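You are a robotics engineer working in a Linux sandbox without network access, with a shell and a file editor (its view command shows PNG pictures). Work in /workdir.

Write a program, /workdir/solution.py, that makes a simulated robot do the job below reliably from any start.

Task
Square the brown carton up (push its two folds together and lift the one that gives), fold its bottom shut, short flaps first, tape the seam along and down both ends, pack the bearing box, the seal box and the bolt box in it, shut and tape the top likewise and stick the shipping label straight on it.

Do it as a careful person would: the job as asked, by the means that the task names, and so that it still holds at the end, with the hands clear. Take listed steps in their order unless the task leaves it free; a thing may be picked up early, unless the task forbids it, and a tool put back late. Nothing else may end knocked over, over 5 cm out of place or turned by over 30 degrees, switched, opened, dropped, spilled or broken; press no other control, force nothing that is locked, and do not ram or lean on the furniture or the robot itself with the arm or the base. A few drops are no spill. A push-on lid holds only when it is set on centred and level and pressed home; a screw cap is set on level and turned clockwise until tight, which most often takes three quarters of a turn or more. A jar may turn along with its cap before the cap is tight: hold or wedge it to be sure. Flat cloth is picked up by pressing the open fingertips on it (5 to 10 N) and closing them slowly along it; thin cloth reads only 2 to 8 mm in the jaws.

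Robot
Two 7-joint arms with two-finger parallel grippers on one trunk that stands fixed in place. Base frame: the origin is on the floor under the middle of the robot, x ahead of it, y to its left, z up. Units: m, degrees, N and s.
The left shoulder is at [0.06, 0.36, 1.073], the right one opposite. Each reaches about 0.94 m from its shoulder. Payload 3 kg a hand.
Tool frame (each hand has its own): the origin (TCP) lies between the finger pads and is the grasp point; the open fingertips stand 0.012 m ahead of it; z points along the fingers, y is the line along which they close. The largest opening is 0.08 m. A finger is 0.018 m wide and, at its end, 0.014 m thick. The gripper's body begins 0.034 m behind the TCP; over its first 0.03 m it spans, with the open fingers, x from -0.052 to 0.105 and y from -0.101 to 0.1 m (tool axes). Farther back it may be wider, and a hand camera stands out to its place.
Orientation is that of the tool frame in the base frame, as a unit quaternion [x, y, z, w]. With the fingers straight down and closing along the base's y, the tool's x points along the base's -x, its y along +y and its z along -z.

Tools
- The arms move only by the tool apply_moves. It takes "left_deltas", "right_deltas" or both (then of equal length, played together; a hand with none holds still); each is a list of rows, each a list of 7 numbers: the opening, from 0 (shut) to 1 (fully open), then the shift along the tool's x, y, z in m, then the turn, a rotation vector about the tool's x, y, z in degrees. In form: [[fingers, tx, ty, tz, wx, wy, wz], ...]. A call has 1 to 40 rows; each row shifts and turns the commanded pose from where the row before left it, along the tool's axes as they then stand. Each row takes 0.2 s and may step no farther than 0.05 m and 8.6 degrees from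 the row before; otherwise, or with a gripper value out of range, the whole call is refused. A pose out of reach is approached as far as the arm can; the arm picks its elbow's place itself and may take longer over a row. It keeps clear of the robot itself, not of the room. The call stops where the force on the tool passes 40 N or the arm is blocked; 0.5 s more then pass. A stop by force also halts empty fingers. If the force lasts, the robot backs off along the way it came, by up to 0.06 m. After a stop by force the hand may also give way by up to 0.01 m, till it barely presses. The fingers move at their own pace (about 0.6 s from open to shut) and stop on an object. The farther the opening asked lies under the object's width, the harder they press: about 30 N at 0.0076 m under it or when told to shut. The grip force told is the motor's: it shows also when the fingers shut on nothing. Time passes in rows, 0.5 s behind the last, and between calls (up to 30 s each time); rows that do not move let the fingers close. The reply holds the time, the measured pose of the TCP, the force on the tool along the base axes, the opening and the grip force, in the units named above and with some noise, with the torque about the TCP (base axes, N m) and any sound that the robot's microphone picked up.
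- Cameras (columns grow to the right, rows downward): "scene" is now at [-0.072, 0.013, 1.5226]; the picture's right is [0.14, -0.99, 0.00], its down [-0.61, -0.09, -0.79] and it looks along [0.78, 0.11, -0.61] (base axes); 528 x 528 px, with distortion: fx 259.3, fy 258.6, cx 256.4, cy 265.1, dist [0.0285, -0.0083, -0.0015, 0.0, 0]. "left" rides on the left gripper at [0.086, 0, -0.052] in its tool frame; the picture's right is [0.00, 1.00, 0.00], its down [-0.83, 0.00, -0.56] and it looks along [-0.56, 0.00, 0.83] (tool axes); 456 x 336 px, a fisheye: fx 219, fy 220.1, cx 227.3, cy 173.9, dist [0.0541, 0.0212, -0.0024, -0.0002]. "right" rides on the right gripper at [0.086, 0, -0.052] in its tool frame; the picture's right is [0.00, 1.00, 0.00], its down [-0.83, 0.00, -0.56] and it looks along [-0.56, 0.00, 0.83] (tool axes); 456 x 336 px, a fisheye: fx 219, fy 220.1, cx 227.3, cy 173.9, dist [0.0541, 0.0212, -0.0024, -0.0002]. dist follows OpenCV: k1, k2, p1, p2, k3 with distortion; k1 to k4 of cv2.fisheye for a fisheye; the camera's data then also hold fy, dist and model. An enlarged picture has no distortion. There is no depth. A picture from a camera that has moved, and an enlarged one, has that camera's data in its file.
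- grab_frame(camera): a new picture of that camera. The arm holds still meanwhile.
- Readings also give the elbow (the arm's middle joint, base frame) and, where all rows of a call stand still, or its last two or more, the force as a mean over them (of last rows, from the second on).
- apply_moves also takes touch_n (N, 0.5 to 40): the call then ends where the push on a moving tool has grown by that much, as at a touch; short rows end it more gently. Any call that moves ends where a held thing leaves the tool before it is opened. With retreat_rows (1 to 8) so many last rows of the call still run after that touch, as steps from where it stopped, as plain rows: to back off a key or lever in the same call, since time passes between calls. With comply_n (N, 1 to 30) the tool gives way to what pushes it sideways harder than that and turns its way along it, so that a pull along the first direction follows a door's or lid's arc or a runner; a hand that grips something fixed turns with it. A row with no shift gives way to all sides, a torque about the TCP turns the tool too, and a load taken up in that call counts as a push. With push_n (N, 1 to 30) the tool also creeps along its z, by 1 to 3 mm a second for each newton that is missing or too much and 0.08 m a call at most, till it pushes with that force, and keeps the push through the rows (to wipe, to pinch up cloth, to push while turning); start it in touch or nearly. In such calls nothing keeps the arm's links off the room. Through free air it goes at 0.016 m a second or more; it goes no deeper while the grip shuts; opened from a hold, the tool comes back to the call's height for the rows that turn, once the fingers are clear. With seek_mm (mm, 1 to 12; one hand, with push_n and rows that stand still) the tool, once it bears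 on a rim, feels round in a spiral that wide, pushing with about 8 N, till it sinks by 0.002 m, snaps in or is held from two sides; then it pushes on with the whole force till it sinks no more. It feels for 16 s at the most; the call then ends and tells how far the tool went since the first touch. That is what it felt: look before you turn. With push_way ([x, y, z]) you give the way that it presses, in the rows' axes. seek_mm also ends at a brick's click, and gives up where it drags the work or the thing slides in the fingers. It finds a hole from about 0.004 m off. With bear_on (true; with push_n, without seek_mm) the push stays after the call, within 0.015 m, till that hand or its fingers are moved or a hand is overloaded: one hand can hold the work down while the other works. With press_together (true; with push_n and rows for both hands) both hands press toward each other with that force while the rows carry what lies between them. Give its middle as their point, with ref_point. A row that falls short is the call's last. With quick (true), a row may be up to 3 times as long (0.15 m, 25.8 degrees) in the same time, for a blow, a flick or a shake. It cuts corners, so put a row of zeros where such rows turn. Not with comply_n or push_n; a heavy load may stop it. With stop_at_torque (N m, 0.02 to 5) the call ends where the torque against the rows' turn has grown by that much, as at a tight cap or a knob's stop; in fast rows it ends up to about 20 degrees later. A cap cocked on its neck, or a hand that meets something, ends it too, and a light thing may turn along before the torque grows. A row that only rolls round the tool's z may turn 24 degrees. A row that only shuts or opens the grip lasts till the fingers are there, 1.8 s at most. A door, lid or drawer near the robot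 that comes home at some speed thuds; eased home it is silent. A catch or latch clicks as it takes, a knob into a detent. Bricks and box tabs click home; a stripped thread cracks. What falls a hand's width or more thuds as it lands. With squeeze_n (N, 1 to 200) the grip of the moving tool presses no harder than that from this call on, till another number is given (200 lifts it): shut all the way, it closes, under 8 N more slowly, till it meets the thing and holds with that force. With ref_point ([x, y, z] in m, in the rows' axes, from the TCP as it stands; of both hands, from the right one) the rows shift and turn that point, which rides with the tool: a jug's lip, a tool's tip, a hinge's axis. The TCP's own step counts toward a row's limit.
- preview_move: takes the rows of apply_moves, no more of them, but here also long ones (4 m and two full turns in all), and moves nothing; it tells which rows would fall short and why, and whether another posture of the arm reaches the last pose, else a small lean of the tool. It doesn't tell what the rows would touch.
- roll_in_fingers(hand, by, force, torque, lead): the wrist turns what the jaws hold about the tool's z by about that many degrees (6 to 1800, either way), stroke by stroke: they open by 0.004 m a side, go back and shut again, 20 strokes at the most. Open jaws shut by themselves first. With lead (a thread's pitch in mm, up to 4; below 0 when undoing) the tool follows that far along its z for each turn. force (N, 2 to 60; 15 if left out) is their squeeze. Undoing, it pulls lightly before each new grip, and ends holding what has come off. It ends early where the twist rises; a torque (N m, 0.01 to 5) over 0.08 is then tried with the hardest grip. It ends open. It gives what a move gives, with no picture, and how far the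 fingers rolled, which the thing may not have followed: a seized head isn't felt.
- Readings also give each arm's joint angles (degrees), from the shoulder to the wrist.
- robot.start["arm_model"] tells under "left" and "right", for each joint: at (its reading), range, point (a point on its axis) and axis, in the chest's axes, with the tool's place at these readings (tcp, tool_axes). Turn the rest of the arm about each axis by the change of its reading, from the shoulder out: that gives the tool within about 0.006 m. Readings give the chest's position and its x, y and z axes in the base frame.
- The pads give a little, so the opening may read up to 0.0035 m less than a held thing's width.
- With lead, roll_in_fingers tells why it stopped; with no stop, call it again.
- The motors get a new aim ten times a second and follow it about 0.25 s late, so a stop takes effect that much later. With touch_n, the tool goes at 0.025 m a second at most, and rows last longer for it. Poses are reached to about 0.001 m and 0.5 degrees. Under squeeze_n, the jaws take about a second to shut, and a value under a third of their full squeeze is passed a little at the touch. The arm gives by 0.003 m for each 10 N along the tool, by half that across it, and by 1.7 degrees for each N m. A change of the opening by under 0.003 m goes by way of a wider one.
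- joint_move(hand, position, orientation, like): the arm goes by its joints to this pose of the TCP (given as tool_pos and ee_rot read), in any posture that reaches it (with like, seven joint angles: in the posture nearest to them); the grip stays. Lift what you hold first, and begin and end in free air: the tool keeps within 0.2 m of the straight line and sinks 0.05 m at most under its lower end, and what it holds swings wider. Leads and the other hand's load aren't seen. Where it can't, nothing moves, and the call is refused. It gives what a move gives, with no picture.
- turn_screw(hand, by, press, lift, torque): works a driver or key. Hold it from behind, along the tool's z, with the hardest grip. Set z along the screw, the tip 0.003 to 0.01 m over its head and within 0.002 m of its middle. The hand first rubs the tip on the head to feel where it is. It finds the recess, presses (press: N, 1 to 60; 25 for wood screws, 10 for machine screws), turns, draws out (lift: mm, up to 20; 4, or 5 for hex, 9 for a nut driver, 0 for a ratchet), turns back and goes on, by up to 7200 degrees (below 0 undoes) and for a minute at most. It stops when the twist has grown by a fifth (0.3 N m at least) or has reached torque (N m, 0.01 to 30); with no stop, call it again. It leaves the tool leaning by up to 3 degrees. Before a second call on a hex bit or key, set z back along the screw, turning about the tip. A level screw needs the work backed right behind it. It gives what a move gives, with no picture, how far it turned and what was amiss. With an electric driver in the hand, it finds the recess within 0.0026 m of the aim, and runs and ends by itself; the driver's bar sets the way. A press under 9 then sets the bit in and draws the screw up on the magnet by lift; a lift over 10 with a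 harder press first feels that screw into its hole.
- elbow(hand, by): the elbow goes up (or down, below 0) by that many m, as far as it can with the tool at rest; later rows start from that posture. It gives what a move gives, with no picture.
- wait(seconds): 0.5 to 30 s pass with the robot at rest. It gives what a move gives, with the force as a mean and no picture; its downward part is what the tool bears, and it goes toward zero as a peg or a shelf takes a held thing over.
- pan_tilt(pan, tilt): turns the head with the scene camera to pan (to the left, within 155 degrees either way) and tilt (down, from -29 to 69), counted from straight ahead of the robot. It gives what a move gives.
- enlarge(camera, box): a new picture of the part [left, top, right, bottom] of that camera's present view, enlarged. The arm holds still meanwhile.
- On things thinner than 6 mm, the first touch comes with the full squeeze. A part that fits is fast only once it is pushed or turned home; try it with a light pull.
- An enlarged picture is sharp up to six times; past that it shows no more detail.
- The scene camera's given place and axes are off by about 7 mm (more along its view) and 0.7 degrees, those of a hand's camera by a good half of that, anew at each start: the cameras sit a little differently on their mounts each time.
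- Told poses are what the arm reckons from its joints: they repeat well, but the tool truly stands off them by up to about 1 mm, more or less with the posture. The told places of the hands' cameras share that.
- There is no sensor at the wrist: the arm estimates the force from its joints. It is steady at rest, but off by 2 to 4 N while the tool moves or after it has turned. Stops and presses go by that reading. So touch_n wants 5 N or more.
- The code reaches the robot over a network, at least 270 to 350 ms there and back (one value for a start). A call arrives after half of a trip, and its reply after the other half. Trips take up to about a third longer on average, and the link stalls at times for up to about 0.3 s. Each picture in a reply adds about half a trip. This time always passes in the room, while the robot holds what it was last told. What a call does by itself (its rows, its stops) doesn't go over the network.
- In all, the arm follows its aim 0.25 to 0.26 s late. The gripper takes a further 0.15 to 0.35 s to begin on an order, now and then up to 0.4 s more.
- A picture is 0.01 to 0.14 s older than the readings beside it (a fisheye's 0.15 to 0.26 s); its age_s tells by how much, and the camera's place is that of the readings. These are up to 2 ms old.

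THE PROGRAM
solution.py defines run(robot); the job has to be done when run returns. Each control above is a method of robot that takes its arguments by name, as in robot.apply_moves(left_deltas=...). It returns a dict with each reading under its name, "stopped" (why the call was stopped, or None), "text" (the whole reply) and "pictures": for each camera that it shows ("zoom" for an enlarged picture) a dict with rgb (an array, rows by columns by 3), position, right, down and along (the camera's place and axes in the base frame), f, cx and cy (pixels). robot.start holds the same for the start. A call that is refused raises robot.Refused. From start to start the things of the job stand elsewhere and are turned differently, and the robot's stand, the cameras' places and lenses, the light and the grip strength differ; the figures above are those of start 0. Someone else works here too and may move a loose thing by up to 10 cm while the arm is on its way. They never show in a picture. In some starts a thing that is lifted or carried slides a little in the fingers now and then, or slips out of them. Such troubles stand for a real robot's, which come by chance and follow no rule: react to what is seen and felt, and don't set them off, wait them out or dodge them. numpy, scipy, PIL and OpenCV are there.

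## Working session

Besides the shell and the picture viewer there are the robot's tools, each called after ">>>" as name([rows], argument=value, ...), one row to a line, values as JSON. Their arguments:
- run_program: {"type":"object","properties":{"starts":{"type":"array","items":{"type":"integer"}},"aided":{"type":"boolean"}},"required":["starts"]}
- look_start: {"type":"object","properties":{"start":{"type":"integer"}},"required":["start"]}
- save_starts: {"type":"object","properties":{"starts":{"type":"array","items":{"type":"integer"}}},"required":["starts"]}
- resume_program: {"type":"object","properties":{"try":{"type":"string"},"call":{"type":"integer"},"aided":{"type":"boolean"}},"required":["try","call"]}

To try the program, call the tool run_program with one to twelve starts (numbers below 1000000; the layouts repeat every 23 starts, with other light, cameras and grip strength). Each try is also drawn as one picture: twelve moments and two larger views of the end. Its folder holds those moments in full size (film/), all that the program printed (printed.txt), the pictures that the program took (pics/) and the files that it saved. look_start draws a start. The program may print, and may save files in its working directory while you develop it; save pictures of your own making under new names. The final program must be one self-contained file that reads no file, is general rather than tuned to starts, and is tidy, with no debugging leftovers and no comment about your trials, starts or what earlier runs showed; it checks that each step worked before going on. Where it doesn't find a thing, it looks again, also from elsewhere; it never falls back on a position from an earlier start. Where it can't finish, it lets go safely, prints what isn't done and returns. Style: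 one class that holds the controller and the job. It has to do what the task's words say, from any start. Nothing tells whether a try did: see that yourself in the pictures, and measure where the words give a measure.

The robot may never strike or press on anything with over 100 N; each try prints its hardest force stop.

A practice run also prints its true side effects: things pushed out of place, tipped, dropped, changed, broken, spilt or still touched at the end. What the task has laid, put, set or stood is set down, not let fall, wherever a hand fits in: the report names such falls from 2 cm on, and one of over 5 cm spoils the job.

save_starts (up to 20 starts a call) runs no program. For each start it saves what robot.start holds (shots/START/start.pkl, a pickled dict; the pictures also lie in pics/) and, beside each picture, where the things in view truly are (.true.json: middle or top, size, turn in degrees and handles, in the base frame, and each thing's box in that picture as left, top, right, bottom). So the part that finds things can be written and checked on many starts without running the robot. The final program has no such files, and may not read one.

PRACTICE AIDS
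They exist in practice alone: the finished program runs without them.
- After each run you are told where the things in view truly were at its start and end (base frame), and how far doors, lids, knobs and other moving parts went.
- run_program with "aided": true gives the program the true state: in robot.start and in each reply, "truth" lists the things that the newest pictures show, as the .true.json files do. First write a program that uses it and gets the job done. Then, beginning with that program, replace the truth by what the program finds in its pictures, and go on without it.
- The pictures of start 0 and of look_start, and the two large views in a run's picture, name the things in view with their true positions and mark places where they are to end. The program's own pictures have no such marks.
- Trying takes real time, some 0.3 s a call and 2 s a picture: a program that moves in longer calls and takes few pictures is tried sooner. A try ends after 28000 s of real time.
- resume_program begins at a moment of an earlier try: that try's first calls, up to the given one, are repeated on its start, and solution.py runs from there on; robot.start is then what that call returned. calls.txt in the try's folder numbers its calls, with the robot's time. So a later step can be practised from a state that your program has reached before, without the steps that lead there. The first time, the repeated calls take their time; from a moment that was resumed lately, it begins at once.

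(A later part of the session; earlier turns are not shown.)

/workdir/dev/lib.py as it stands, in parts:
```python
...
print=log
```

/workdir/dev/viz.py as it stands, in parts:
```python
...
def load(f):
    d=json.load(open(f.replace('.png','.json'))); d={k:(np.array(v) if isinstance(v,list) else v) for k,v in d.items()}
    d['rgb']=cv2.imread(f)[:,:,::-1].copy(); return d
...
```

```bash
cd /workdir; for r in 016 017; do echo "## $r"; sed -n '/^def square/,$p' runs/${r}_*/solution.py; cat runs/${r}_*/log.txt runs/${r}_*/printed.txt 2>/dev/null| cut -c1-210 | tail -26; done; head -c 5000 runs/030*/log.txt; echo; head -c 4000 runs/031*/log.txt
```

```text
## 016
pick 0.022
Traceback (most recent call last):
  File "solution.py", line 120, in run
    b.jm('right',*gp(0,0.08,38),like=[-24,57,37,80,88,49,80]); print(b.last['right_joint angles'])
    ~~~~^^^^^^^^^^^^^^^^^^^^^^^^^^^^^^^^^^^^^^^^^^^^^^^^^^^^^
  File "solution.py", line 71, in jm
    r=s.upd(s.r.joint_move(hand=h,position=list(map(float,p)),orientation=list(map(float,Rot.from_matrix(R).as_quat())),**kw)); s.cmd[h]=s.meas(h); return r
            ~~~~~~~~~~~~~~^^^^^^^^^^^^^^^^^^^^^^^^^^^^^^^^^^^^^^^^^^^^^^^^^^^^^^^^^^^^^^^^^^^^^^^^^^^^^^^^^^^^^^^^^^^^^^^^^^^
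Refused: it found no way there; nothing moved
## 017
def square(b,x,yM,top=100):
    b.go(right=(A(x,yM-0.2,0.85),down(90)),left=(A(x,yM+0.2,0.85),down(-90)),gl=0.6,gr=0.6)
    l,r=opening(2,x,yM,-0.006)
    b.go(left=l[0]+A(0,0,0.01),right=r[0]+A(0,0,0.01),v=0.02); b.go(left=l,right=r,v=0.003)
    l,r=opening(2,x,yM); b.go(left=l,right=r,v=0.004)
    play2(b,[opening(a,x,yM) for a in [*range(3,12),*range(12,top+1,3)]])
def run(robot):
    b=B(robot); x=0.73; yM=-0.015
    square(b,x,yM,132); b.carton()
    b.upd(robot.wait(seconds=5)); b.show()
    play2(b,[opening(a,x,yM) for a in range(129,95,-3)]); b.carton(); b.show()
    K=A([96,level(96),20,7,.004],[90,35,0,0,.002],[84,15,-10,0,0],[80,0,-15,0,0])
    for k0,k1 in zip(K,K[1:]):
        play2(b,[pinch(k[0],k[1],x,yM,0.003,k[2],k[3],k[4]) for k in np.linspace(k0,k1,9)[1:]]); b.carton(); b.show(); b.scene_zoom(A(x,yM,0.83),60)
    for a in (74,68,60):
        play2(b,[pinch(a,0,x,yM+(80-a)*0.0017,0.003,-15)]*2); b.carton()
    b.go(left=b.pose('left')[0]+A(0,0.03,0.08),right=b.pose('right')[0]+A(0,-0.03,0.05),v=0.02); b.carton()
    b.upd(robot.wait(seconds=5));  b.scene_zoom(A(x,yM,0.83),60); b.carton()
    for k,t in b.truth.items():
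        if 'wall' in k or k=='brown carton': print(t)
 t 30.0 | l p[0.7299 0.1146 0.8722] e[-0.1 -0.5 -0.2] F[-2.3  5.2  2.2] o0.0481 | r p[ 0.7295 -0.1452  0.8741] e[-0.5  0.4 -0.3] F[-0.4 -0.2  5.9] o0.0481
    walls 82.4 None bot LRFB [0.0, 0.0, 0.0, 0.0] top [0.0, None, 0.3, 0.0] [None, None, None]
 t 33.2 | l p[0.7307 0.1154 0.9167] e[ 0.7  0.6 -0.6] F[-3.1  4.6  3.6] o0.0481 | r p[ 0.7326 -0.1435  0.8476] e[ 2.6  1.3 15.6] F[-3.8 -1.9 32.2] o0.0481
   TEXT ['stops so far: 1, the hardest at 44 N', 'stopped in row 3 (right hand): the force on the tool passed its limit at 44 N (the readings are from after the stop); the commanded pose is now the measured one
    walls 83.1 83.1 bot LRFB [0.0, 0.0, 0.1, 0.0] top [0.0, None, 0.3, 0.0] [[0.731, 0.011, 0.742], -90.0, 0]
 t 35.2 | l p[0.7308 0.1148 0.9203] e[0. 0. 0.] F[-2.8  6.1  3.2] o0.0481 | r p[ 0.735  -0.1409  0.8487] e[0. 0. 0.] F[-1.7  0.2  9.3] o0.0481
Traceback (most recent call last):
  File "solution.py", line 128, in run
    play2(b,[pinch(k[0],k[1],x,yM,0.003,k[2],k[3],k[4]) for k in np.linspace(k0,k1,9)[1:]]); b.carton(); b.show(); b.scene_zoom(A(x,yM,0.83),60)
    ~~~~~^^^^^^^^^^^^^^^^^^^^^^^^^^^^^^^^^^^^^^^^^^^^^^^^^^^^^^^^^^^^^^^^^^^^^^^^^^^^^^^^^^
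  File "solution.py", line 114, in play2
    def play2(b,P,**kw): return b.play({'left':[p[0] for p in P],'right':[p[1] for p in P]},**kw)
                                ~~~~~~^^^^^^^^^^^^^^^^^^^^^^^^^^^^^^^^^^^^^^^^^^^^^^^^^^^^^^^^^^^
  File "solution.py", line 46, in play
    r=s.upd(s.r.apply_moves(**{h+'_deltas':rows[h][i:i+40] for h in rows},**kw))
            ~~~~~~~~~~~~~~~^^^^^^^^^^^^^^^^^^^^^^^^^^^^^^^^^^^^^^^^^^^^^^^^^^^^
Refused: row 1 steps farther than a row can; nothing moved
     l q[-22  -1  33 115   0  66 -19] el[0.1371 0.3421 1.39  ] r q[ -25   17   50  107  -15   63 -124] el[ 0.2179 -0.3628  1.3591]
above t 163.6 | l p[ 0.6788 -0.0286  1.0282] e[-1.1 -0.2  0.7] F[-4.6  8.5  5. ] o0.08 | r p[ 0.6236 -0.1482  1.0902] e[-0.6 -0.5  0.3] F[ 0.1 -0.8  5. ] o0.08
    walls 87.0 87.0 bot LRFB [58.7, 59.0, 0.0, 0.0] top [0.0, None, 0.8, 0.7] [[0.626, -0.14, 0.866], -25.0, 90]
short held t 166.9 | l p[ 0.6793 -0.0285  0.929 ] e[-0.6 -0.1  1.5] F[-4.   9.1 10.4] o0.0795 | r p[ 0.6242 -0.1481  1.0105] e[-0.  -0.4  0.6] F[ 1.1 -1.   5.7] o0.08
    walls 87.4 87.4 bot LRFB [88.3, 88.7, -0.3, -0.6] top [0.0, None, 0.8, 0.7] [[0.632, -0.143, 0.866], -26.0, 90]
near 0 t 168.6 | l p[ 0.6792 -0.0285  0.9288] e[-0.7 -0.1  1.3] F[-3.8  8.7  8.9] o0.0798 | r p[ 0.6241 -0.1481  1.0031] e[-0.1 -0.4  3.2] F[-1.1  1.8 12.3] o0.0798
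    walls 87.4 87.4 bot LRFB [88.5, 88.8, -0.1, -0.6] top [0.0, None, 0.8, 0.8] [[0.632, -0.143, 0.866], -26.0, 90]
near 5 t 170.3 | l p[ 0.6794 -0.0284  0.9281] e[-0.5  0.   1.6] F[-3.9  8.6  9.4] o0.0798 | r p[ 0.6268 -0.1429  1.003 ] e[-0.1 -1.   3.2] F[-0.6 -0.7 13.1] o0.0798
    walls 87.4 87.4 bot LRFB [89.2, 89.4, 4.2, -0.6] top [0.0, None, 0.8, 0.8] [[0.632, -0.143, 0.866], -26.0, 90]
near 10 t 172.0 | l p[ 0.6796 -0.0281  0.9279] e[-0.3  0.3  2.4] F[-4.4  8.7  8.5] o0.0798 | r p[ 0.6295 -0.137   1.0023] e[-0.1 -0.8  3.2] F[-4.1  0.4 11.1] o0.0798
    walls 87.4 87.5 bot LRFB [89.5, 89.6, 8.8, -0.6] top [0.0, None, 0.5, 1.1] [[0.632, -0.142, 0.866], -26.0, 90]
near 20 t 173.7 | l p[ 0.6799 -0.0278  0.9257] e[0.  0.6 2.2] F[-3.4  9.9 10.6] o0.0798 | r p[ 0.6343 -0.1274  1.0002] e[-0.5 -2.4  4. ] F[-3.1 -2.  12.9] o0.08
    walls 87.5 87.5 bot LRFB [92.1, 91.4, 17.0, -0.6] top [0.0, None, 0.2, 1.4] [[0.633, -0.142, 0.866], -26.0, 90]
near 35 t 175.3 | l p[ 0.6796 -0.0281  0.9242] e[-0.3  0.3  2.7] F[-4.1  9.1 10.5] o0.0798 | r p[ 0.6421 -0.1107  0.9923] e[ 0.1 -1.   4.4] F[-0.7  0.5 13.4] o0.08
    walls 87.5 87.5 bot LRFB [93.9, 92.6, 32.3, -0.6] top [0.0, None, 0.5, 1.0] [[0.632, -0.142, 0.866], -26.0, 90]
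near 50 t 177.0 | l p[ 0.6793 -0.0286  0.924 ] e[-0.6 -0.2  2.5] F[-4.9  7.6 11.1] o0.0798 | r p[ 0.6477 -0.098   0.979 ] e[-0.1 -0.8  3.7] F[ 0.1  1.4 13. ] o0.0798
    walls 87.5 87.5 bot LRFB [94.2, 92.8, 47.8, -0.6] top [0.0, None, 1.0, 0.6] [[0.632, -0.143, 0.866], -26.0, 90]
near 65 t 178.7 | l p[ 0.6794 -0.0287  0.9239] e[-0.5 -0.3  2.4] F[-4.4  7.3 10.6] o0.0798 | r p[ 0.652  -0.0892  0.9625] e[ 0.1 -0.9  2.8] F[0.8 1.  9.7] o0.08
    walls 87.5 87.5 bot LRFB [94.4, 92.9, 63.0, -0.6] top [0.0, None, 1.1, 0.5] [[0.632, -0.143, 0.866], -26.0, 90]
near 80 t 180.4 | l p[ 0.6796 -0.0281  0.9228] e[-0.3  0.3  1.3] F[-3.4  8.1  8.6] o0.0798 | r p[ 0.6548 -0.0834  0.9465] e[ 0.2 -0.9  3.9] F[-1.4 -0.6 12.5] o0.08
    walls 87.4 87.4 bot LRFB [96.0, 94.0, 78.4, -0.6] top [0.0, None, 0.7, 0.8] [[0.632, -0.143, 0.866], -26.0, 90]

     l q[  4  49  39  78 -32  65 -67] el[0.3351 0.2861 1.232 ] r q[-16  26  41 119  14  19 -59] el[ 0.2619 -0.3618  1.3301]
near back t 182.2 | l p[ 0.6786 -0.0298  0.9243] e[-0.9 -1.4  1.4] F[-3.4  4.9  8.6] o0.0798 | r p[ 0.6455 -0.1119  0.9383] e[-0.3  0.5 -0.2] F[ 1.5  3.5 12.6] o0.08
    walls 87.8 87.8 bot LRFB [94.2, 92.7, 83.5, -0.6] top [0.0, None, 3.5, -1.7] [[0.63, -0.146, 0.866], -26.0, 90]
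at far t 185.7 | l p[0.7018 0.0037 1.0091] e[-0.3  0.7 -0.8] F[-3.2  6.4  5.3] o0.08 | r p[ 0.6461 -0.1111  0.934 ] e[-0.3  0.   0.1] F[-0.8  1.1 14.2] o0.08
    walls 87.8 87.8 bot LRFB [89.7, 89.7, 90.0, -0.6] top [0.0, None, 3.2, -0.5] [[0.631, -0.146, 0.866], -26.0, 90]
far 0 t 187.4 | l p[0.7016 0.0033 1.0016] e[-0.5  0.3  2.7] F[-4.1  6.9 13.4] o0.0798 | r p[ 0.6461 -0.1111  0.934 ] e[-0.3  0.   0.1] F[ 0.5  2.8 14. ] o0.08
    walls 87.8 87.8 bot LRFB [89.7, 89.7, 90.0, -0.5] top [0.0, None, 3.2, -0.5] [[0.631, -0.146, 0.866], -26.0, 90]
far 10 t 189.1 | l p[ 0.6963 -0.0076  1.001 ] e[-0.3  0.6  2.6] F[-5.6 10.2 14.2] o0.0798 | r p[ 0.646  -0.1114  0.9339] e[-0.4 -0.3 -0. ] F[ 1.6  1.  13.2] o0.08
    walls 87.8 87.8 bot LRFB [89.7, 89.7, 90.0, 8.3] top [0.0, None, 3.4, -0.7] [[0.631, -0.146, 0.866], -26.0, 90]
far 35 t 190.8 | l p[ 0.6839 -0.0338  0.991 ] e[0.2 0.9 3.1] F[-4.8  9.1 13.5] o0.0798 | r p[ 0.6459 -0.1115  0.9339] e[-0.5 -0.4 -0. ] F[-1.   0.8 14.2] o0.08
    walls 87.8 87.8 bot LRFB [89.7, 89.7, 90.0, 31.7] top [0.0, None, 3.5, -0.8] [[0.63, -0.147, 0.866], -26.0, 90]
far 65 t 192.4 | l p[ 0.6724 -0.0575  0.962 ] e[-0.3 -0.3  1.5] F[-2.9  6.6 11.6] o0.0798 | r p[ 0.6462 -0.1109  0.934 ] e[-0.2  0.2  0.1] F[-0.4  1.9 13.7] o0.08
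    walls 87.8 87.8 bot LRFB [89.7, 89.7, 90.0, 62.8] top [0.0, None, 3.0, -0.3] [[0.631, -0.146, 0.866], -26.0, 90]
far 80 t 194.1 | l p[ 0.6684 -0.0659  0.9461] e[0.5 1.2 1.7] F[-1.7  9.3 10.2] o0.0798 | r p[ 0.6459 -0.1118  0.9338] e[-0.5 -0.7 -0.1] F[-2.5  0.6 13.6] o0.08
    walls 87.7 87.7 bot LRFB [89.7, 89.7, 90.0, 77.4] top [0.0, None, 3.6, -0.6] [[0.63, -0.147, 0.866], -26.0, 90]
   TEXT ['stopped in row 4 (left hand): the force on the tool passed its limit at 40 N (the readings are from after the stop) (hand on the other arm); the commanded pose is now the measured one']
     l q[  3  50  43  75 -23  63 -73] el[0.339 0.288 1.228] r q[-36  33  59 127  24   8 -76] el[ 0.271  -0.4249  1.3133]
far 92 t 196.0 | l p[ 0.6697 -0.0679  0.9467] e[0. 0. 0.] F[-2.7  8.4  6.5] o0.0798 | r p[ 0.6451 -0.1148  0.9343] e[0. 0. 0.] F[-1.   0.6  9.9] o0.08
    walls 87.8 87.8 bot LRFB [89.7, 89.6, 89.4, 76.7] top [0.0, None, 5.1, -1.6] [[0.63, -0.149, 0.866], -26.0, 90]
right off t 200.7 | l p[ 0.6697 -0.0684  0.9474] e[ 0.  -0.5  0.7] F[-4.4  5.6  8.7] o0.08 | r p[ 0.6017 -0.3602  1.0498] e[ 1.7 -0.2 -0.2] F[1.1 0.  3. ] o0.08
    walls 88.2 88.2 bot LRFB [88.4, 89.2, 52.2, 76.4] top [0.0, None, 1.8, 0.4] [[0.629, -0.151, 0.866], -27.0, 90]
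shut t 203.5 | l p[ 0.6654 -0.0731  0.9314] e[ 0.4 -0.1  2.3] F[-2.4  8.5  9.3] o0.0 | r p[ 0.6007 -0.3601  1.0496] e[ 0.7 -0.1 -0.4] F[-0.5  0.9  2.8] o0.08
    walls 87.5 87.5 bot LRFB [89.7, 89.7, 52.2, 90.0] top [0.0, None, 1.8, 0.4] [[0.642, -0.159, 0.866], -27.0, 90]
twisted t 206.8 | l p[ 0.6208 -0.052   0.9312] e[ 0.7 -0.9  2.1] F[1.7 2.5 5.6] o0.0 | r p[ 0.6007 -0.3599  1.0496] e[ 0.7  0.1 -0.4] F[ 0.3 -1.1  2.3] o0.08
    walls 87.7 87.7 bot LRFB [89.7, 89.7, 52.2, 90.0] top [0.0, None, 1.3, -0.0] [[0.706, -0.092, 0.866], 52.0, 90]
long held t 208.6 | l p[ 0.6052 -0.0444  0.934 ] e[ 0.3 -0.7  2.2] F[0.6 1.6 5.9] o0.0 | r p[ 0.6007 -0.3599  1.0496] e[ 0.7  0.1 -0.4] F[-0.4  0.3  0.5] o0.08
    walls 87.7 87.7 bot LRFB [89.7, 89.7, 52.4, 90.0] top [0.0, None, 0.1, 4.4] [[0.696, -0.088, 0.866], 51.0, 90]
```

View /workdir/runs/041_start9/pics/256_zoom.png

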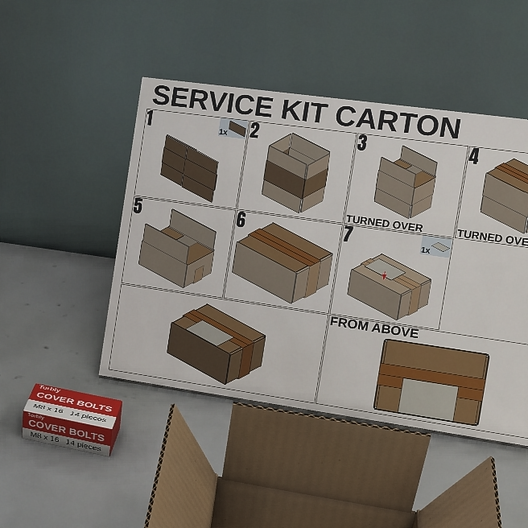

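```bash
cd /workdir; cat > dev/layouts.py <<'E'
import json,glob,numpy as np,cv2,pickle
def lay(k):
    T={}
    for kk in ([k,k+23] if k<8 else range(8,23)):
      for f in glob.glob(f'/workdir/shots/{kk}/pics/*.true.json'):
        d=json.load(open(f)); d=d['things'] if isinstance(d,dict) else d
        for t in d: T[t['name']]=t
    return T
if __name__=='__main__':
  ims=[]
  for k in range(9):
    T=lay(k); im=np.full((330,560,3),255,np.uint8); P=lambda p:(int(290-p[1]*560),int(330-(p[0]-0.5)*560))
    def rect(c,yaw,sx,sy,col,off=(0,0)):
        a=np.radians(yaw); R=np.array([[np.cos(a),-np.sin(a)],[np.sin(a),np.cos(a)]])
        cv2.polylines(im,[np.array([P(np.array(c[:2])+R@(np.array([i*sx/2,j*sy/2])+off)) for i,j in((1,1),(1,-1),(-1,-1),(-1,1))])],True,col,1,cv2.LINE_AA)
    out=f'{k}'
    for n,col in(('bearing box',(255,0,0)),('seal box',(0,160,0)),('bolt box',(0,0,255)),('shipping label',(150,150,150)),('label feeder',(0,0,0)),('blue tape gun',(200,100,0)),('brown carton',(30,90,150))):
        if n not in T: out+=f' | {n} ?'; continue
        t=T[n]; out+=f" | {n.split()[-2 if 'box' in n else -1]} {t['centre'][0]:.3f},{t['centre'][1]:.3f} {t['yaw']:.0f}"
        if n=='brown carton': rect(t['centre'],t['yaw'],0.36,0.251,col,(0.075,0))
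        else: rect(t['centre'],t['yaw'],*t['size'][:2],col)
    if 'brown carton' not in T and 'brown carton front top flap' in T and 'brown carton front bottom flap' in T:
        a,b=[np.array(T[f'brown carton front {s} flap']['centre']) for s in('top','bottom')]; yaw=np.degrees(np.arctan2(*(a-b)[1::-1]))-90; rect((a+b)/2,yaw,0.36,0.251,(30,90,150),(0.075,0)); out+=f' {((a+b)/2).round(3)} {yaw:.0f}'
    cv2.circle(im,P((0.06,0.36)),int(0.83*560),(200,200,255),1); cv2.putText(im,str(k),(5,20),0,0.7,(0,0,0)); cv2.rectangle(im,(0,0),(559,329),(0,0,0)); ims.append(im); print(out)
  cv2.imwrite('/tmp/m.png',np.vstack([np.hstack(ims[i:i+3]) for i in(0,3,6)]))
E
python3 dev/layouts.py
```

```text
0 | bearing 0.608,0.341 -78 | seal 0.603,0.251 -85 | bolt 0.924,0.163 -101 | label 0.768,0.316 -56 | feeder 0.790,0.331 -56 | blue tape gun ? | carton 0.674,0.072 -89
1 | bearing 0.609,0.339 -65 | seal 0.660,0.250 -120 | bolt 0.894,0.222 -91 | label 0.788,0.394 -128 | feeder 0.809,0.378 -128 | gun 0.802,-0.325 36 | carton 0.667,0.076 -89
2 | bearing 0.654,0.356 -101 | seal 0.601,0.225 -121 | bolt 0.922,0.173 -86 | label 0.788,0.367 -62 | label feeder ? | blue tape gun ? | brown carton ?
3 | bearing 0.669,0.358 -86 | seal 0.623,0.212 -89 | bolt 0.901,0.151 -84 | label 0.760,0.255 -98 | label feeder ? | gun 0.781,-0.340 10 | brown carton ? [0.676 0.046 0.742] -97
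4 | bearing 0.713,0.386 -73 | seal 0.637,0.227 -79 | bolt 0.897,0.248 -80 | label 0.749,0.268 -100 | feeder 0.775,0.263 -100 | blue tape gun ? | carton 0.643,0.066 -90
5 | bearing 0.779,0.391 -92 | seal 0.748,0.278 -64 | bolt 0.908,0.168 -105 | label 0.917,0.313 -101 | label feeder ? | blue tape gun ? | carton 0.667,0.054 -71
6 | bearing 0.671,0.323 -65 | seal 0.788,0.245 -123 | bolt 0.917,0.190 -104 | label 0.787,0.388 -85 | feeder 0.813,0.390 -85 | blue tape gun ? | carton 0.667,0.030 -77
7 | bearing 0.659,0.329 -95 | seal 0.658,0.219 -99 | bolt 0.922,0.164 -95 | label 0.751,0.272 -81 | feeder 0.777,0.276 -81 | gun 0.810,-0.353 2 | brown carton ? [0.724 0.026 0.742] -94
8 | bearing 0.650,0.340 -93 | seal 0.660,0.240 -86 | bolt 0.910,0.175 -93 | label 0.815,0.335 -90 | feeder 0.841,0.335 -90 | gun 0.754,-0.356 10 | carton 0.730,0.060 -90
```

View /tmp/m.png

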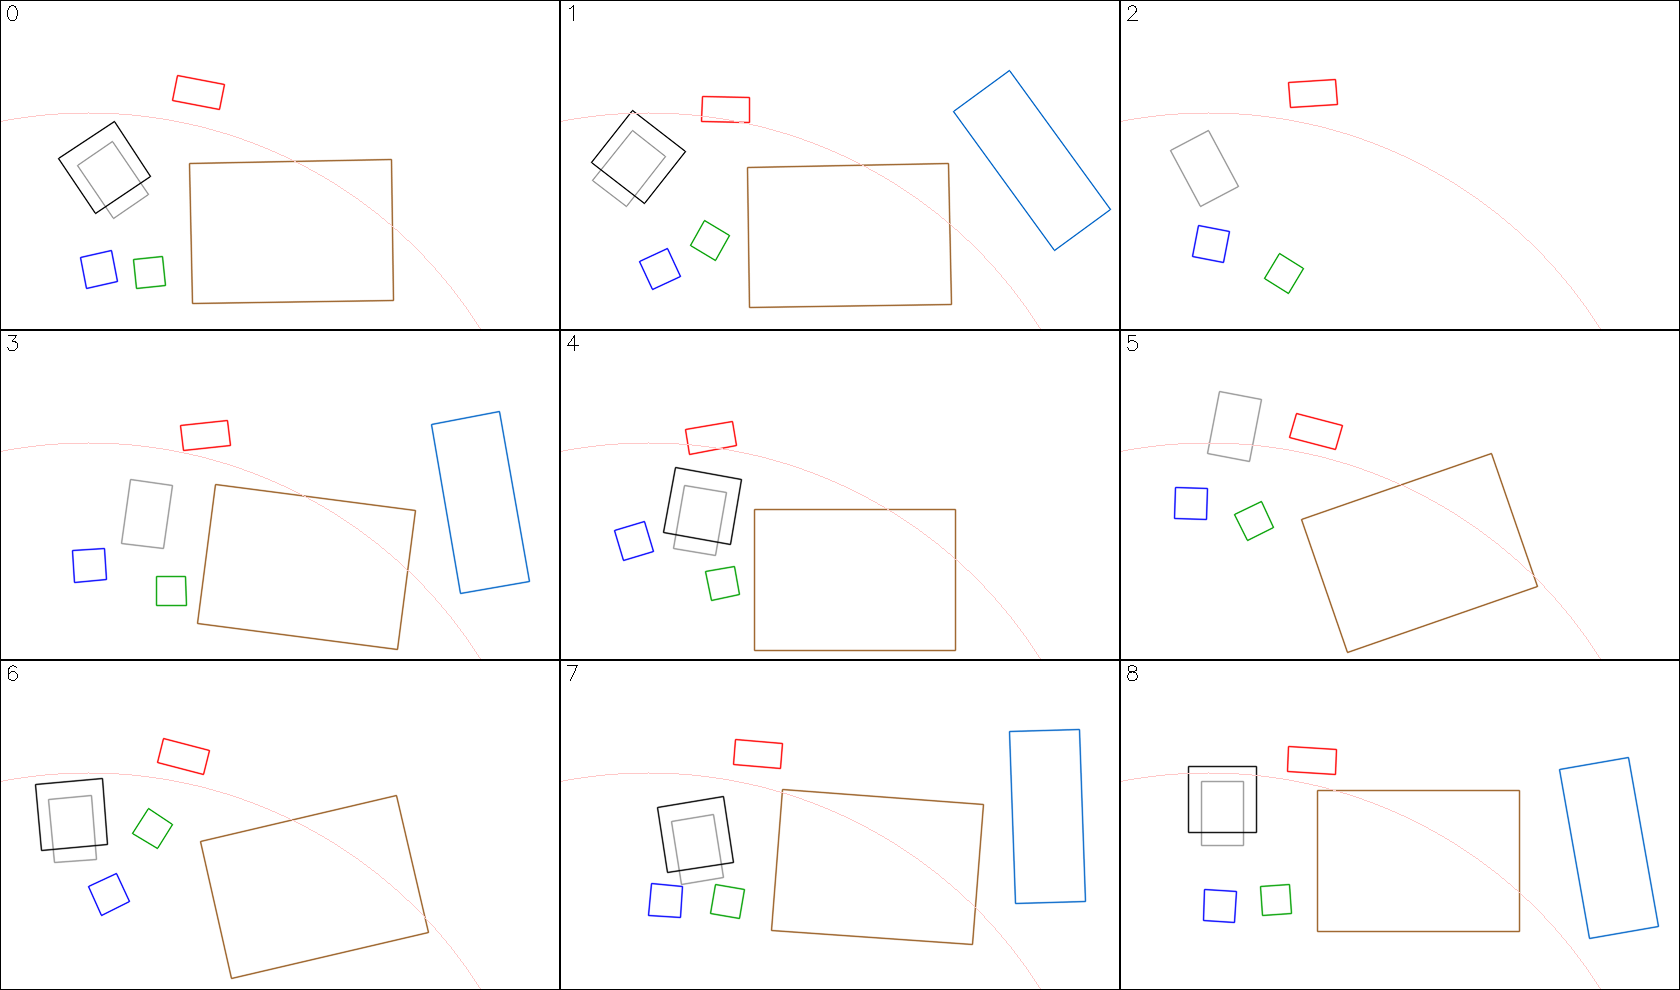

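```bash
cd /workdir; grep -h TEXT runs/03[3-7]*/log.txt | sort | uniq -c | sort -rn | cut -c1-250 | head -20; grep -v "walls\| l q" runs/033*/log.txt | cut -c1-230; grep -v "walls\| l q" runs/037*/log.txt | cut -c1-230 | head -40; python3 - <<'E'
import pickle
s=pickle.load(open('/workdir/shots/0/start.pkl','rb')); print(s.keys()); print({k:(v if k!='rgb' else v.shape) for k,v in s['pictures']['left'].items()}); print(s['arm_model'].keys(), s['arm_model']['left'])
import cv2; print(cv2.__version__)
for k in range(0,23,2):
    s=pickle.load(open(f'/workdir/shots/{k}/start.pkl','rb')); print(k,s['chest position'],s['chest axes'],s['left_tool_pos'],s['right_tool_pos'])
E
```

```text
      8    TEXT ['heard: rip']
      3    TEXT ['heard: snap']
      3    TEXT ['heard: rip, rip']
      2    TEXT ['heard: rip, rip, rip']
      1    TEXT ['stopped in row 3 (right hand): the force on the tool passed its limit at 40 N (the readings are from after the stop); the commanded pose is now the measured one']
      1    TEXT ['heard: rip, rip, rip, rip']
long held t 231.5 | l p[ 0.6117 -0.0278  0.9334] e[-0.5 -2.3  4.9] F[ 1.1  2.7 12.3] o0.0357 | r p[ 0.9227 -0.2034  0.9814] e[ 0.1 -0.3 -2.7] F[-5.3 -0.8 -4.6] o0.022
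near wall t 232.6 | l p[ 0.6118 -0.0278  0.9332] e[-0.4 -2.3  4.7] F[-0.2  4.3 12.7] o0.0357 | r p[ 0.9199 -0.1901  0.9818] e[ 0.1 -1.  -2.5] F[-6.6 -0.8 -4.4] o0.022
[-0.121 -0.045 40.   ] t 234.1 | l p[ 0.6118 -0.0278  0.9332] e[-0.4 -2.3  4.7] F[-0.6  4.5 13.1] o0.0357 | r p[ 0.9076 -0.1828  0.9822] e[ 0.1 -0.3 -2.1] F[-7.4  1.4 -4.2] o0.022
   TEXT ['heard: rip']
[-0.117 -0.045 40.   ] t 235.1 | l p[ 0.6116 -0.0279  0.9331] e[-0.6 -2.4  4.6] F[-1.1  4.9 13.3] o0.0357 | r p[ 0.9049 -0.1827  0.9831] e[ 1.  -2.1 -1.2] F[-0.7 -3.1 -3.8] o0.022
   TEXT ['heard: rip']
[-0.117 -0.02  40.   ] t 237.0 | l p[ 0.6116 -0.0279  0.9331] e[-0.6 -2.4  4.6] F[-2.1  3.9 13.9] o0.0357 | r p[ 0.9051 -0.1827  1.0074] e[ 1.2 -2.1 -1.9] F[-3.5 -1.6 -5.3] o0.022
   TEXT ['heard: rip']
[-0.117  0.    40.   ] t 238.7 | l p[ 0.6116 -0.0279  0.9331] e[-0.6 -2.4  4.6] F[-1.9  3.6 14.4] o0.0357 | r p[ 0.9053 -0.1826  1.0268] e[ 1.4 -2.  -2.5] F[-4.  -1.5 -4.3] o0.022
   TEXT ['heard: rip']
[-0.113  0.009 35.   ] t 240.8 | l p[ 0.6117 -0.0279  0.9331] e[-0.5 -2.4  4.6] F[-1.5  3.6 14.1] o0.0357 | r p[ 0.8915 -0.1742  1.0478] e[ 0.2 -0.3 -2.1] F[-6.9 -0.5 -3.9] o0.022
[-0.105  0.012 30.   ] t 242.7 | l p[ 0.6117 -0.0279  0.933 ] e[-0.5 -2.4  4.5] F[-0.9  3.7 13.6] o0.0357 | r p[ 0.8757 -0.1655  1.0627] e[ 1.5 -0.7 -0.9] F[-3.6 -1.1 -0.1] o0.022
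   TEXT ['heard: rip, rip']
[-0.06   0.012 10.   ] t 247.7 | l p[ 0.6117 -0.0279  0.933 ] e[-0.5 -2.4  4.5] F[-1.1  4.8 12.1] o0.036 | r p[ 0.7888 -0.1197  1.0947] e[ 1.3 -1.  -0.4] F[-5.8 -0.8  3. ] o0.022
   TEXT ['heard: rip, rip, rip, rip']
[0.    0.012 0.   ] t 252.4 | l p[ 0.6116 -0.0279  0.933 ] e[-0.6 -2.4  4.5] F[-1.6  4.9 11.3] o0.036 | r p[ 0.71   -0.0777  1.1044] e[ 1.9 -1.2  0.9] F[-6.4 -0.3  1.3] o0.022
left t 280.1 | l p[ 0.6961 -0.02    0.9339] e[0.1 0.7 8.8] F[-2.7  9.4 19.1] o0.08 | r p[0.5045 0.0316 1.0835] e[-0.1  0.3  0.2] F[-7.8  0.2  1.7] o0.022
[  0.1255   0.008  -50.    ] t 283.0 | l p[ 0.6962 -0.0199  0.9339] e[0.2 0.8 8.8] F[-2.9  8.  19.3] o0.08 | r p[0.4687 0.0505 1.063 ] e[ 0.1 -0.4  0.7] F[-6.5 -0.8 -1.1] o0.022
[  0.1255  -0.012  -60.    ] t 285.9 | l p[ 0.6962 -0.0201  0.9339] e[0.2 0.6 8.8] F[-5.3  9.1 20.1] o0.0798 | r p[0.4482 0.0612 1.0215] e[-0.7 -0.1  0.9] F[-6.2 -0.2  0.2] o0.022
[  0.1215  -0.012  -60.    ] t 286.9 | l p[ 0.6962 -0.0202  0.9339] e[0.2 0.5 8.8] F[-5.6  9.5 21. ] o0.0798 | r p[0.4515 0.0601 1.0215] e[-1.   0.7  0.9] F[-8.  -1.3  0.8] o0.022
[  0.1195  -0.012  -60.    ] t 288.0 | l p[ 0.6963 -0.0205  0.9339] e[0.3 0.2 8.8] F[-4.9  8.6 20.3] o0.0798 | r p[0.4531 0.059  1.0216] e[-1.1  0.5  1. ] F[-8.1 -1.1  1.3] o0.022
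   TEXT ['heard: rip']
[  0.1175  -0.012  -60.    ] t 289.1 | l p[ 0.6966 -0.0205  0.9337] e[0.6 0.2 8.6] F[-4.2  8.2 20. ] o0.0798 | r p[0.4542 0.0582 1.0214] e[-1.8  0.6  0.8] F[-8.8  0.4  2.2] o0.022
[  0.1155  -0.012  -60.    ] t 290.2 | l p[ 0.6967 -0.0207  0.9337] e[0.7 0.  8.6] F[-4.1  8.7 20.6] o0.0798 | r p[0.456  0.057  1.0219] e[-1.8  0.4  1.3] F[-10.7   1.4   1.9] o0.022
   TEXT ['heard: rip']
[  0.1135  -0.012  -60.    ] t 291.3 | l p[ 0.6969 -0.0207  0.9337] e[0.9 0.  8.6] F[-2.7  8.  20.2] o0.0798 | r p[0.4574 0.0569 1.0211] e[-2.1  1.2  0.5] F[-11.    2.9   2.4] o0.0223
[  0.1135  -0.02   -60.    ] t 292.6 | l p[ 0.6969 -0.0207  0.9337] e[0.9 0.  8.6] F[-3.1  8.  20.5] o0.0798 | r p[0.4577 0.0567 1.0129] e[-1.8  1.   0.3] F[-11.4   1.8   1.7] o0.0223
[  0.1135  -0.028  -60.    ] t 293.9 | l p[ 0.697  -0.0206  0.9337] e[1.  0.1 8.6] F[-2.7  7.7 20.5] o0.0798 | r p[0.4574 0.0568 1.0051] e[-2.1  1.1  0.5] F[-11.6   0.8   0.6] o0.0223
   TEXT ['heard: rip']
[  0.1135  -0.036  -60.    ] t 295.2 | l p[ 0.697  -0.0206  0.9337] e[1.  0.1 8.6] F[-2.8  7.7 20.9] o0.0798 | r p[0.4571 0.0571 0.997 ] e[-2.4  1.4  0.4] F[-10.5   0.8   1.3] o0.0223
[  0.1135  -0.044  -60.    ] t 296.5 | l p[ 0.697  -0.0206  0.9337] e[1.  0.1 8.6] F[-3.1  8.2 20.8] o0.0798 | r p[0.457  0.0571 0.9894] e[-2.5  1.4  0.8] F[-9.6  0.6  2.4] o0.0223
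[  0.1135  -0.052  -60.    ] t 297.8 | l p[ 0.697  -0.0206  0.9337] e[1.  0.1 8.6] F[-2.5  7.6 20.8] o0.0798 | r p[0.4572 0.0569 0.981 ] e[-2.3  1.2  0.4] F[-10.8   1.5   2.3] o0.0223
[  0.1135  -0.06   -60.    ] t 299.0 | l p[ 0.697  -0.0206  0.9337] e[1.  0.1 8.6] F[-2.4  8.5 21.7] o0.0798 | r p[0.4568 0.0568 0.9726] e[-2.7  1.1  0. ] F[-8.   1.3  2.5] o0.0223
[  0.1135  -0.068  -60.    ] t 300.3 | l p[ 0.6971 -0.0206  0.9337] e[1.1 0.1 8.6] F[-3.1  7.7 22.2] o0.0798 | r p[0.4573 0.057  0.9649] e[-2.2  1.3  0.3] F[-10.2   1.9   0.5] o0.0223
[  0.1135  -0.076  -60.    ] t 301.6 | l p[ 0.6971 -0.0206  0.9337] e[1.1 0.1 8.6] F[-2.7  8.2 22.5] o0.0798 | r p[0.4567 0.0572 0.9569] e[-2.8  1.5  0.3] F[-10.1   0.1   2.7] o0.0223
[  0.1155  -0.055  -56.    ] t 303.9 | l p[ 0.6971 -0.0206  0.9337] e[1.1 0.1 8.6] F[-2.4  8.4 21.8] o0.0798 | r p[0.4638 0.0532 0.9873] e[-1.4  0.5  0.6] F[-7.  -1.5  1.5] o0.0223
   TEXT ['heard: snap']
[  0.1175  -0.055  -40.    ] t 306.8 | l p[ 0.6971 -0.0206  0.9337] e[1.1 0.1 8.6] F[-1.7  8.5 20.9] o0.0798 | r p[0.4972 0.0358 1.0167] e[-1.1  0.7 -0.1] F[-7.9  1.1  0. ] o0.0223
[  0.1595  -0.04   -40.    ] t 309.4 | l p[ 0.6971 -0.0206  0.9337] e[1.1 0.1 8.6] F[-2.4  8.1 21.4] o0.0798 | r p[0.4602 0.0552 1.0323] e[-1.   0.4  0.5] F[-6.2 -0.3 -1.3] o0.0223
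away t 311.7 | l p[ 0.6971 -0.0201  0.9338] e[1.1 0.6 8.7] F[-2.1  5.5 20.4] o0.0798 | r p[0.4712 0.05   1.1109] e[-0.3  0.7 -0.2] F[-6.6 -0.7 -1.2] o0.022
away t 315.6 | l p[ 0.697  -0.0201  0.9338] e[1.  0.6 8.7] F[-1.7  6.9 18.6] o0.0798 | r p[ 0.7968 -0.1226  1.1858] e[ 0.4  0.8 -5.7] F[-7.3 -1.4 -1.7] o0.022
dict_keys(['stopped', 'text', 't', 'left_tool_pos', 'left_ee_rot', 'left_force', 'left_torque', 'left_opening', 'left_grip_force', 'left_joint angles', 'left_elbow', 'right_tool_pos', 'right_ee_rot', 'right_force', 'right_torque', 'right_opening', 'right_grip_force', 'right_joint angles', 'right_elbow', 'chest position', 'chest axes', 'head pan, tilt', 'pictures', 'arm_model'])
{'position': array([0.4539, 0.3285, 1.0975]), 'right': array([ 0.0025,  1.    , -0.0012]), 'down': array([ 0.8264, -0.0014,  0.5631]), 'along': array([ 0.5631, -0.0025, -0.8264]), 'f': 219.0, 'cx': 227.3, 'cy': 173.9, 'fy': 220.1, 'dist': array([ 0.0541,  0.0212, -0.0024, -0.0002]), 'model': 'fisheye', 'age_s': 0.254, 'rgb': (336, 456, 3)}
dict_keys(['left', 'right']) {'at': [0.39, -9.57, 3.38, 133.61, 0.78, 55.87, 3.14], 'range': [[-164.0, 164.0], [-99.0, 99.0], [-164.0, 164.0], [6.0, 174.0], [-164.0, 164.0], [-33.0, 179.0], [-209.0, 119.0]], 'point': [[0.06, 0.36, 0.0], [0.06, 0.36, 0.0], [0.0075, 0.3604, 0.3116], [0.0887, 0.3549, 0.3253], [0.4523, 0.3328, 0.1786], [0.4523, 0.3328, 0.1786], [0.5403, 0.3276, 0.0717]], 'axis': [[0.0, 0.0, -1.0], [0.0067, 1.0, 0.0], [0.1662, -0.0011, -0.9861], [0.0648, 0.9979, 0.0098], [-0.8271, 0.0482, 0.56], [0.0572, 0.9984, -0.0015], [-0.0013, 0.0016, 1.0]], 'slides': [False, False, False, False, False, False, False], 'tcp': [0.5404, 0.3274, -0.0283], 'tool_axes': [[-1.0, 0.0024, -0.0013], [0.0024, 1.0, -0.0016], [0.0013, -0.0016, -1.0]]}
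4.12.0
0 [0.0, -0.0, 1.0731] [[1.0, 0.0004, 0.0], [-0.0004, 1.0, 0.0], [0.0, 0.0, 1.0]] [0.5403, 0.3276, 1.0446] [0.5091, -0.1327, 1.0021]
2 [-0.0, -0.0002, 1.073] [[1.0, 0.0004, 0.0], [-0.0004, 1.0, 0.0], [0.0, 0.0, 1.0]] [0.4088, 0.3244, 1.0454] [0.5517, -0.1575, 1.0699]
4 [0.0001, 0.0001, 1.073] [[1.0, 0.0004, 0.0], [-0.0004, 1.0, 0.0], [0.0, 0.0, 1.0]] [0.5329, 0.336, 1.0551] [0.4829, -0.0546, 1.0212]
6 [0.0001, 0.0002, 1.0729] [[1.0, 0.0, 0.0], [0.0, 1.0, 0.0], [0.0, 0.0, 1.0]] [0.5815, 0.3263, 1.0657] [0.4808, -0.0655, 1.0058]
8 [0.0001, 0.0, 1.0729] [[1.0, 0.0004, 0.0], [-0.0004, 1.0, 0.0], [0.0, 0.0, 1.0]] [0.56, 0.3319, 1.0622] [0.5051, -0.1079, 0.9851]
10 [0.0, 0.0, 1.0732] [[1.0, 0.0, 0.0], [0.0, 1.0, 0.0], [0.0, 0.0, 1.0]] [0.481, 0.3889, 0.9899] [0.6109, -0.1276, 1.0207]
12 [0.0001, 0.0001, 1.0731] [[1.0, 0.0004, 0.0], [-0.0004, 1.0, 0.0], [0.0, 0.0, 1.0]] [0.503, 0.4087, 0.9979] [0.4815, -0.0578, 0.9857]
14 [0.0002, 0.0001, 1.0729] [[1.0, 0.0004, 0.0], [-0.0004, 1.0, 0.0], [0.0, 0.0, 1.0]] [0.5677, 0.3923, 1.0436] [0.4799, -0.0707, 1.0158]
16 [0.0001, -0.0, 1.073] [[1.0, 0.0004, 0.0], [-0.0004, 1.0, 0.0], [0.0, 0.0, 1.0]] [0.4557, 0.2607, 1.0491] [0.5055, -0.1463, 1.0442]
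18 [-0.0001, 0.0, 1.073] [[1.0, 0.0, 0.0], [0.0, 1.0, 0.0], [0.0, 0.0, 1.0]] [0.5683, 0.3833, 1.0608] [0.4076, -0.0519, 1.0675]
20 [-0.0002, -0.0, 1.073] [[1.0, 0.0004, 0.0], [-0.0004, 1.0, 0.0], [0.0, 0.0, 1.0]] [0.5317, 0.3317, 1.0381] [0.5065, -0.0912, 0.9882]
22 [0.0, 0.0, 1.073] [[1.0, 0.0004, 0.0], [-0.0004, 1.0, 0.0], [0.0, 0.0, 1.0]] [0.5041, 0.3868, 1.0578] [0.5825, -0.1127, 0.9838]
```

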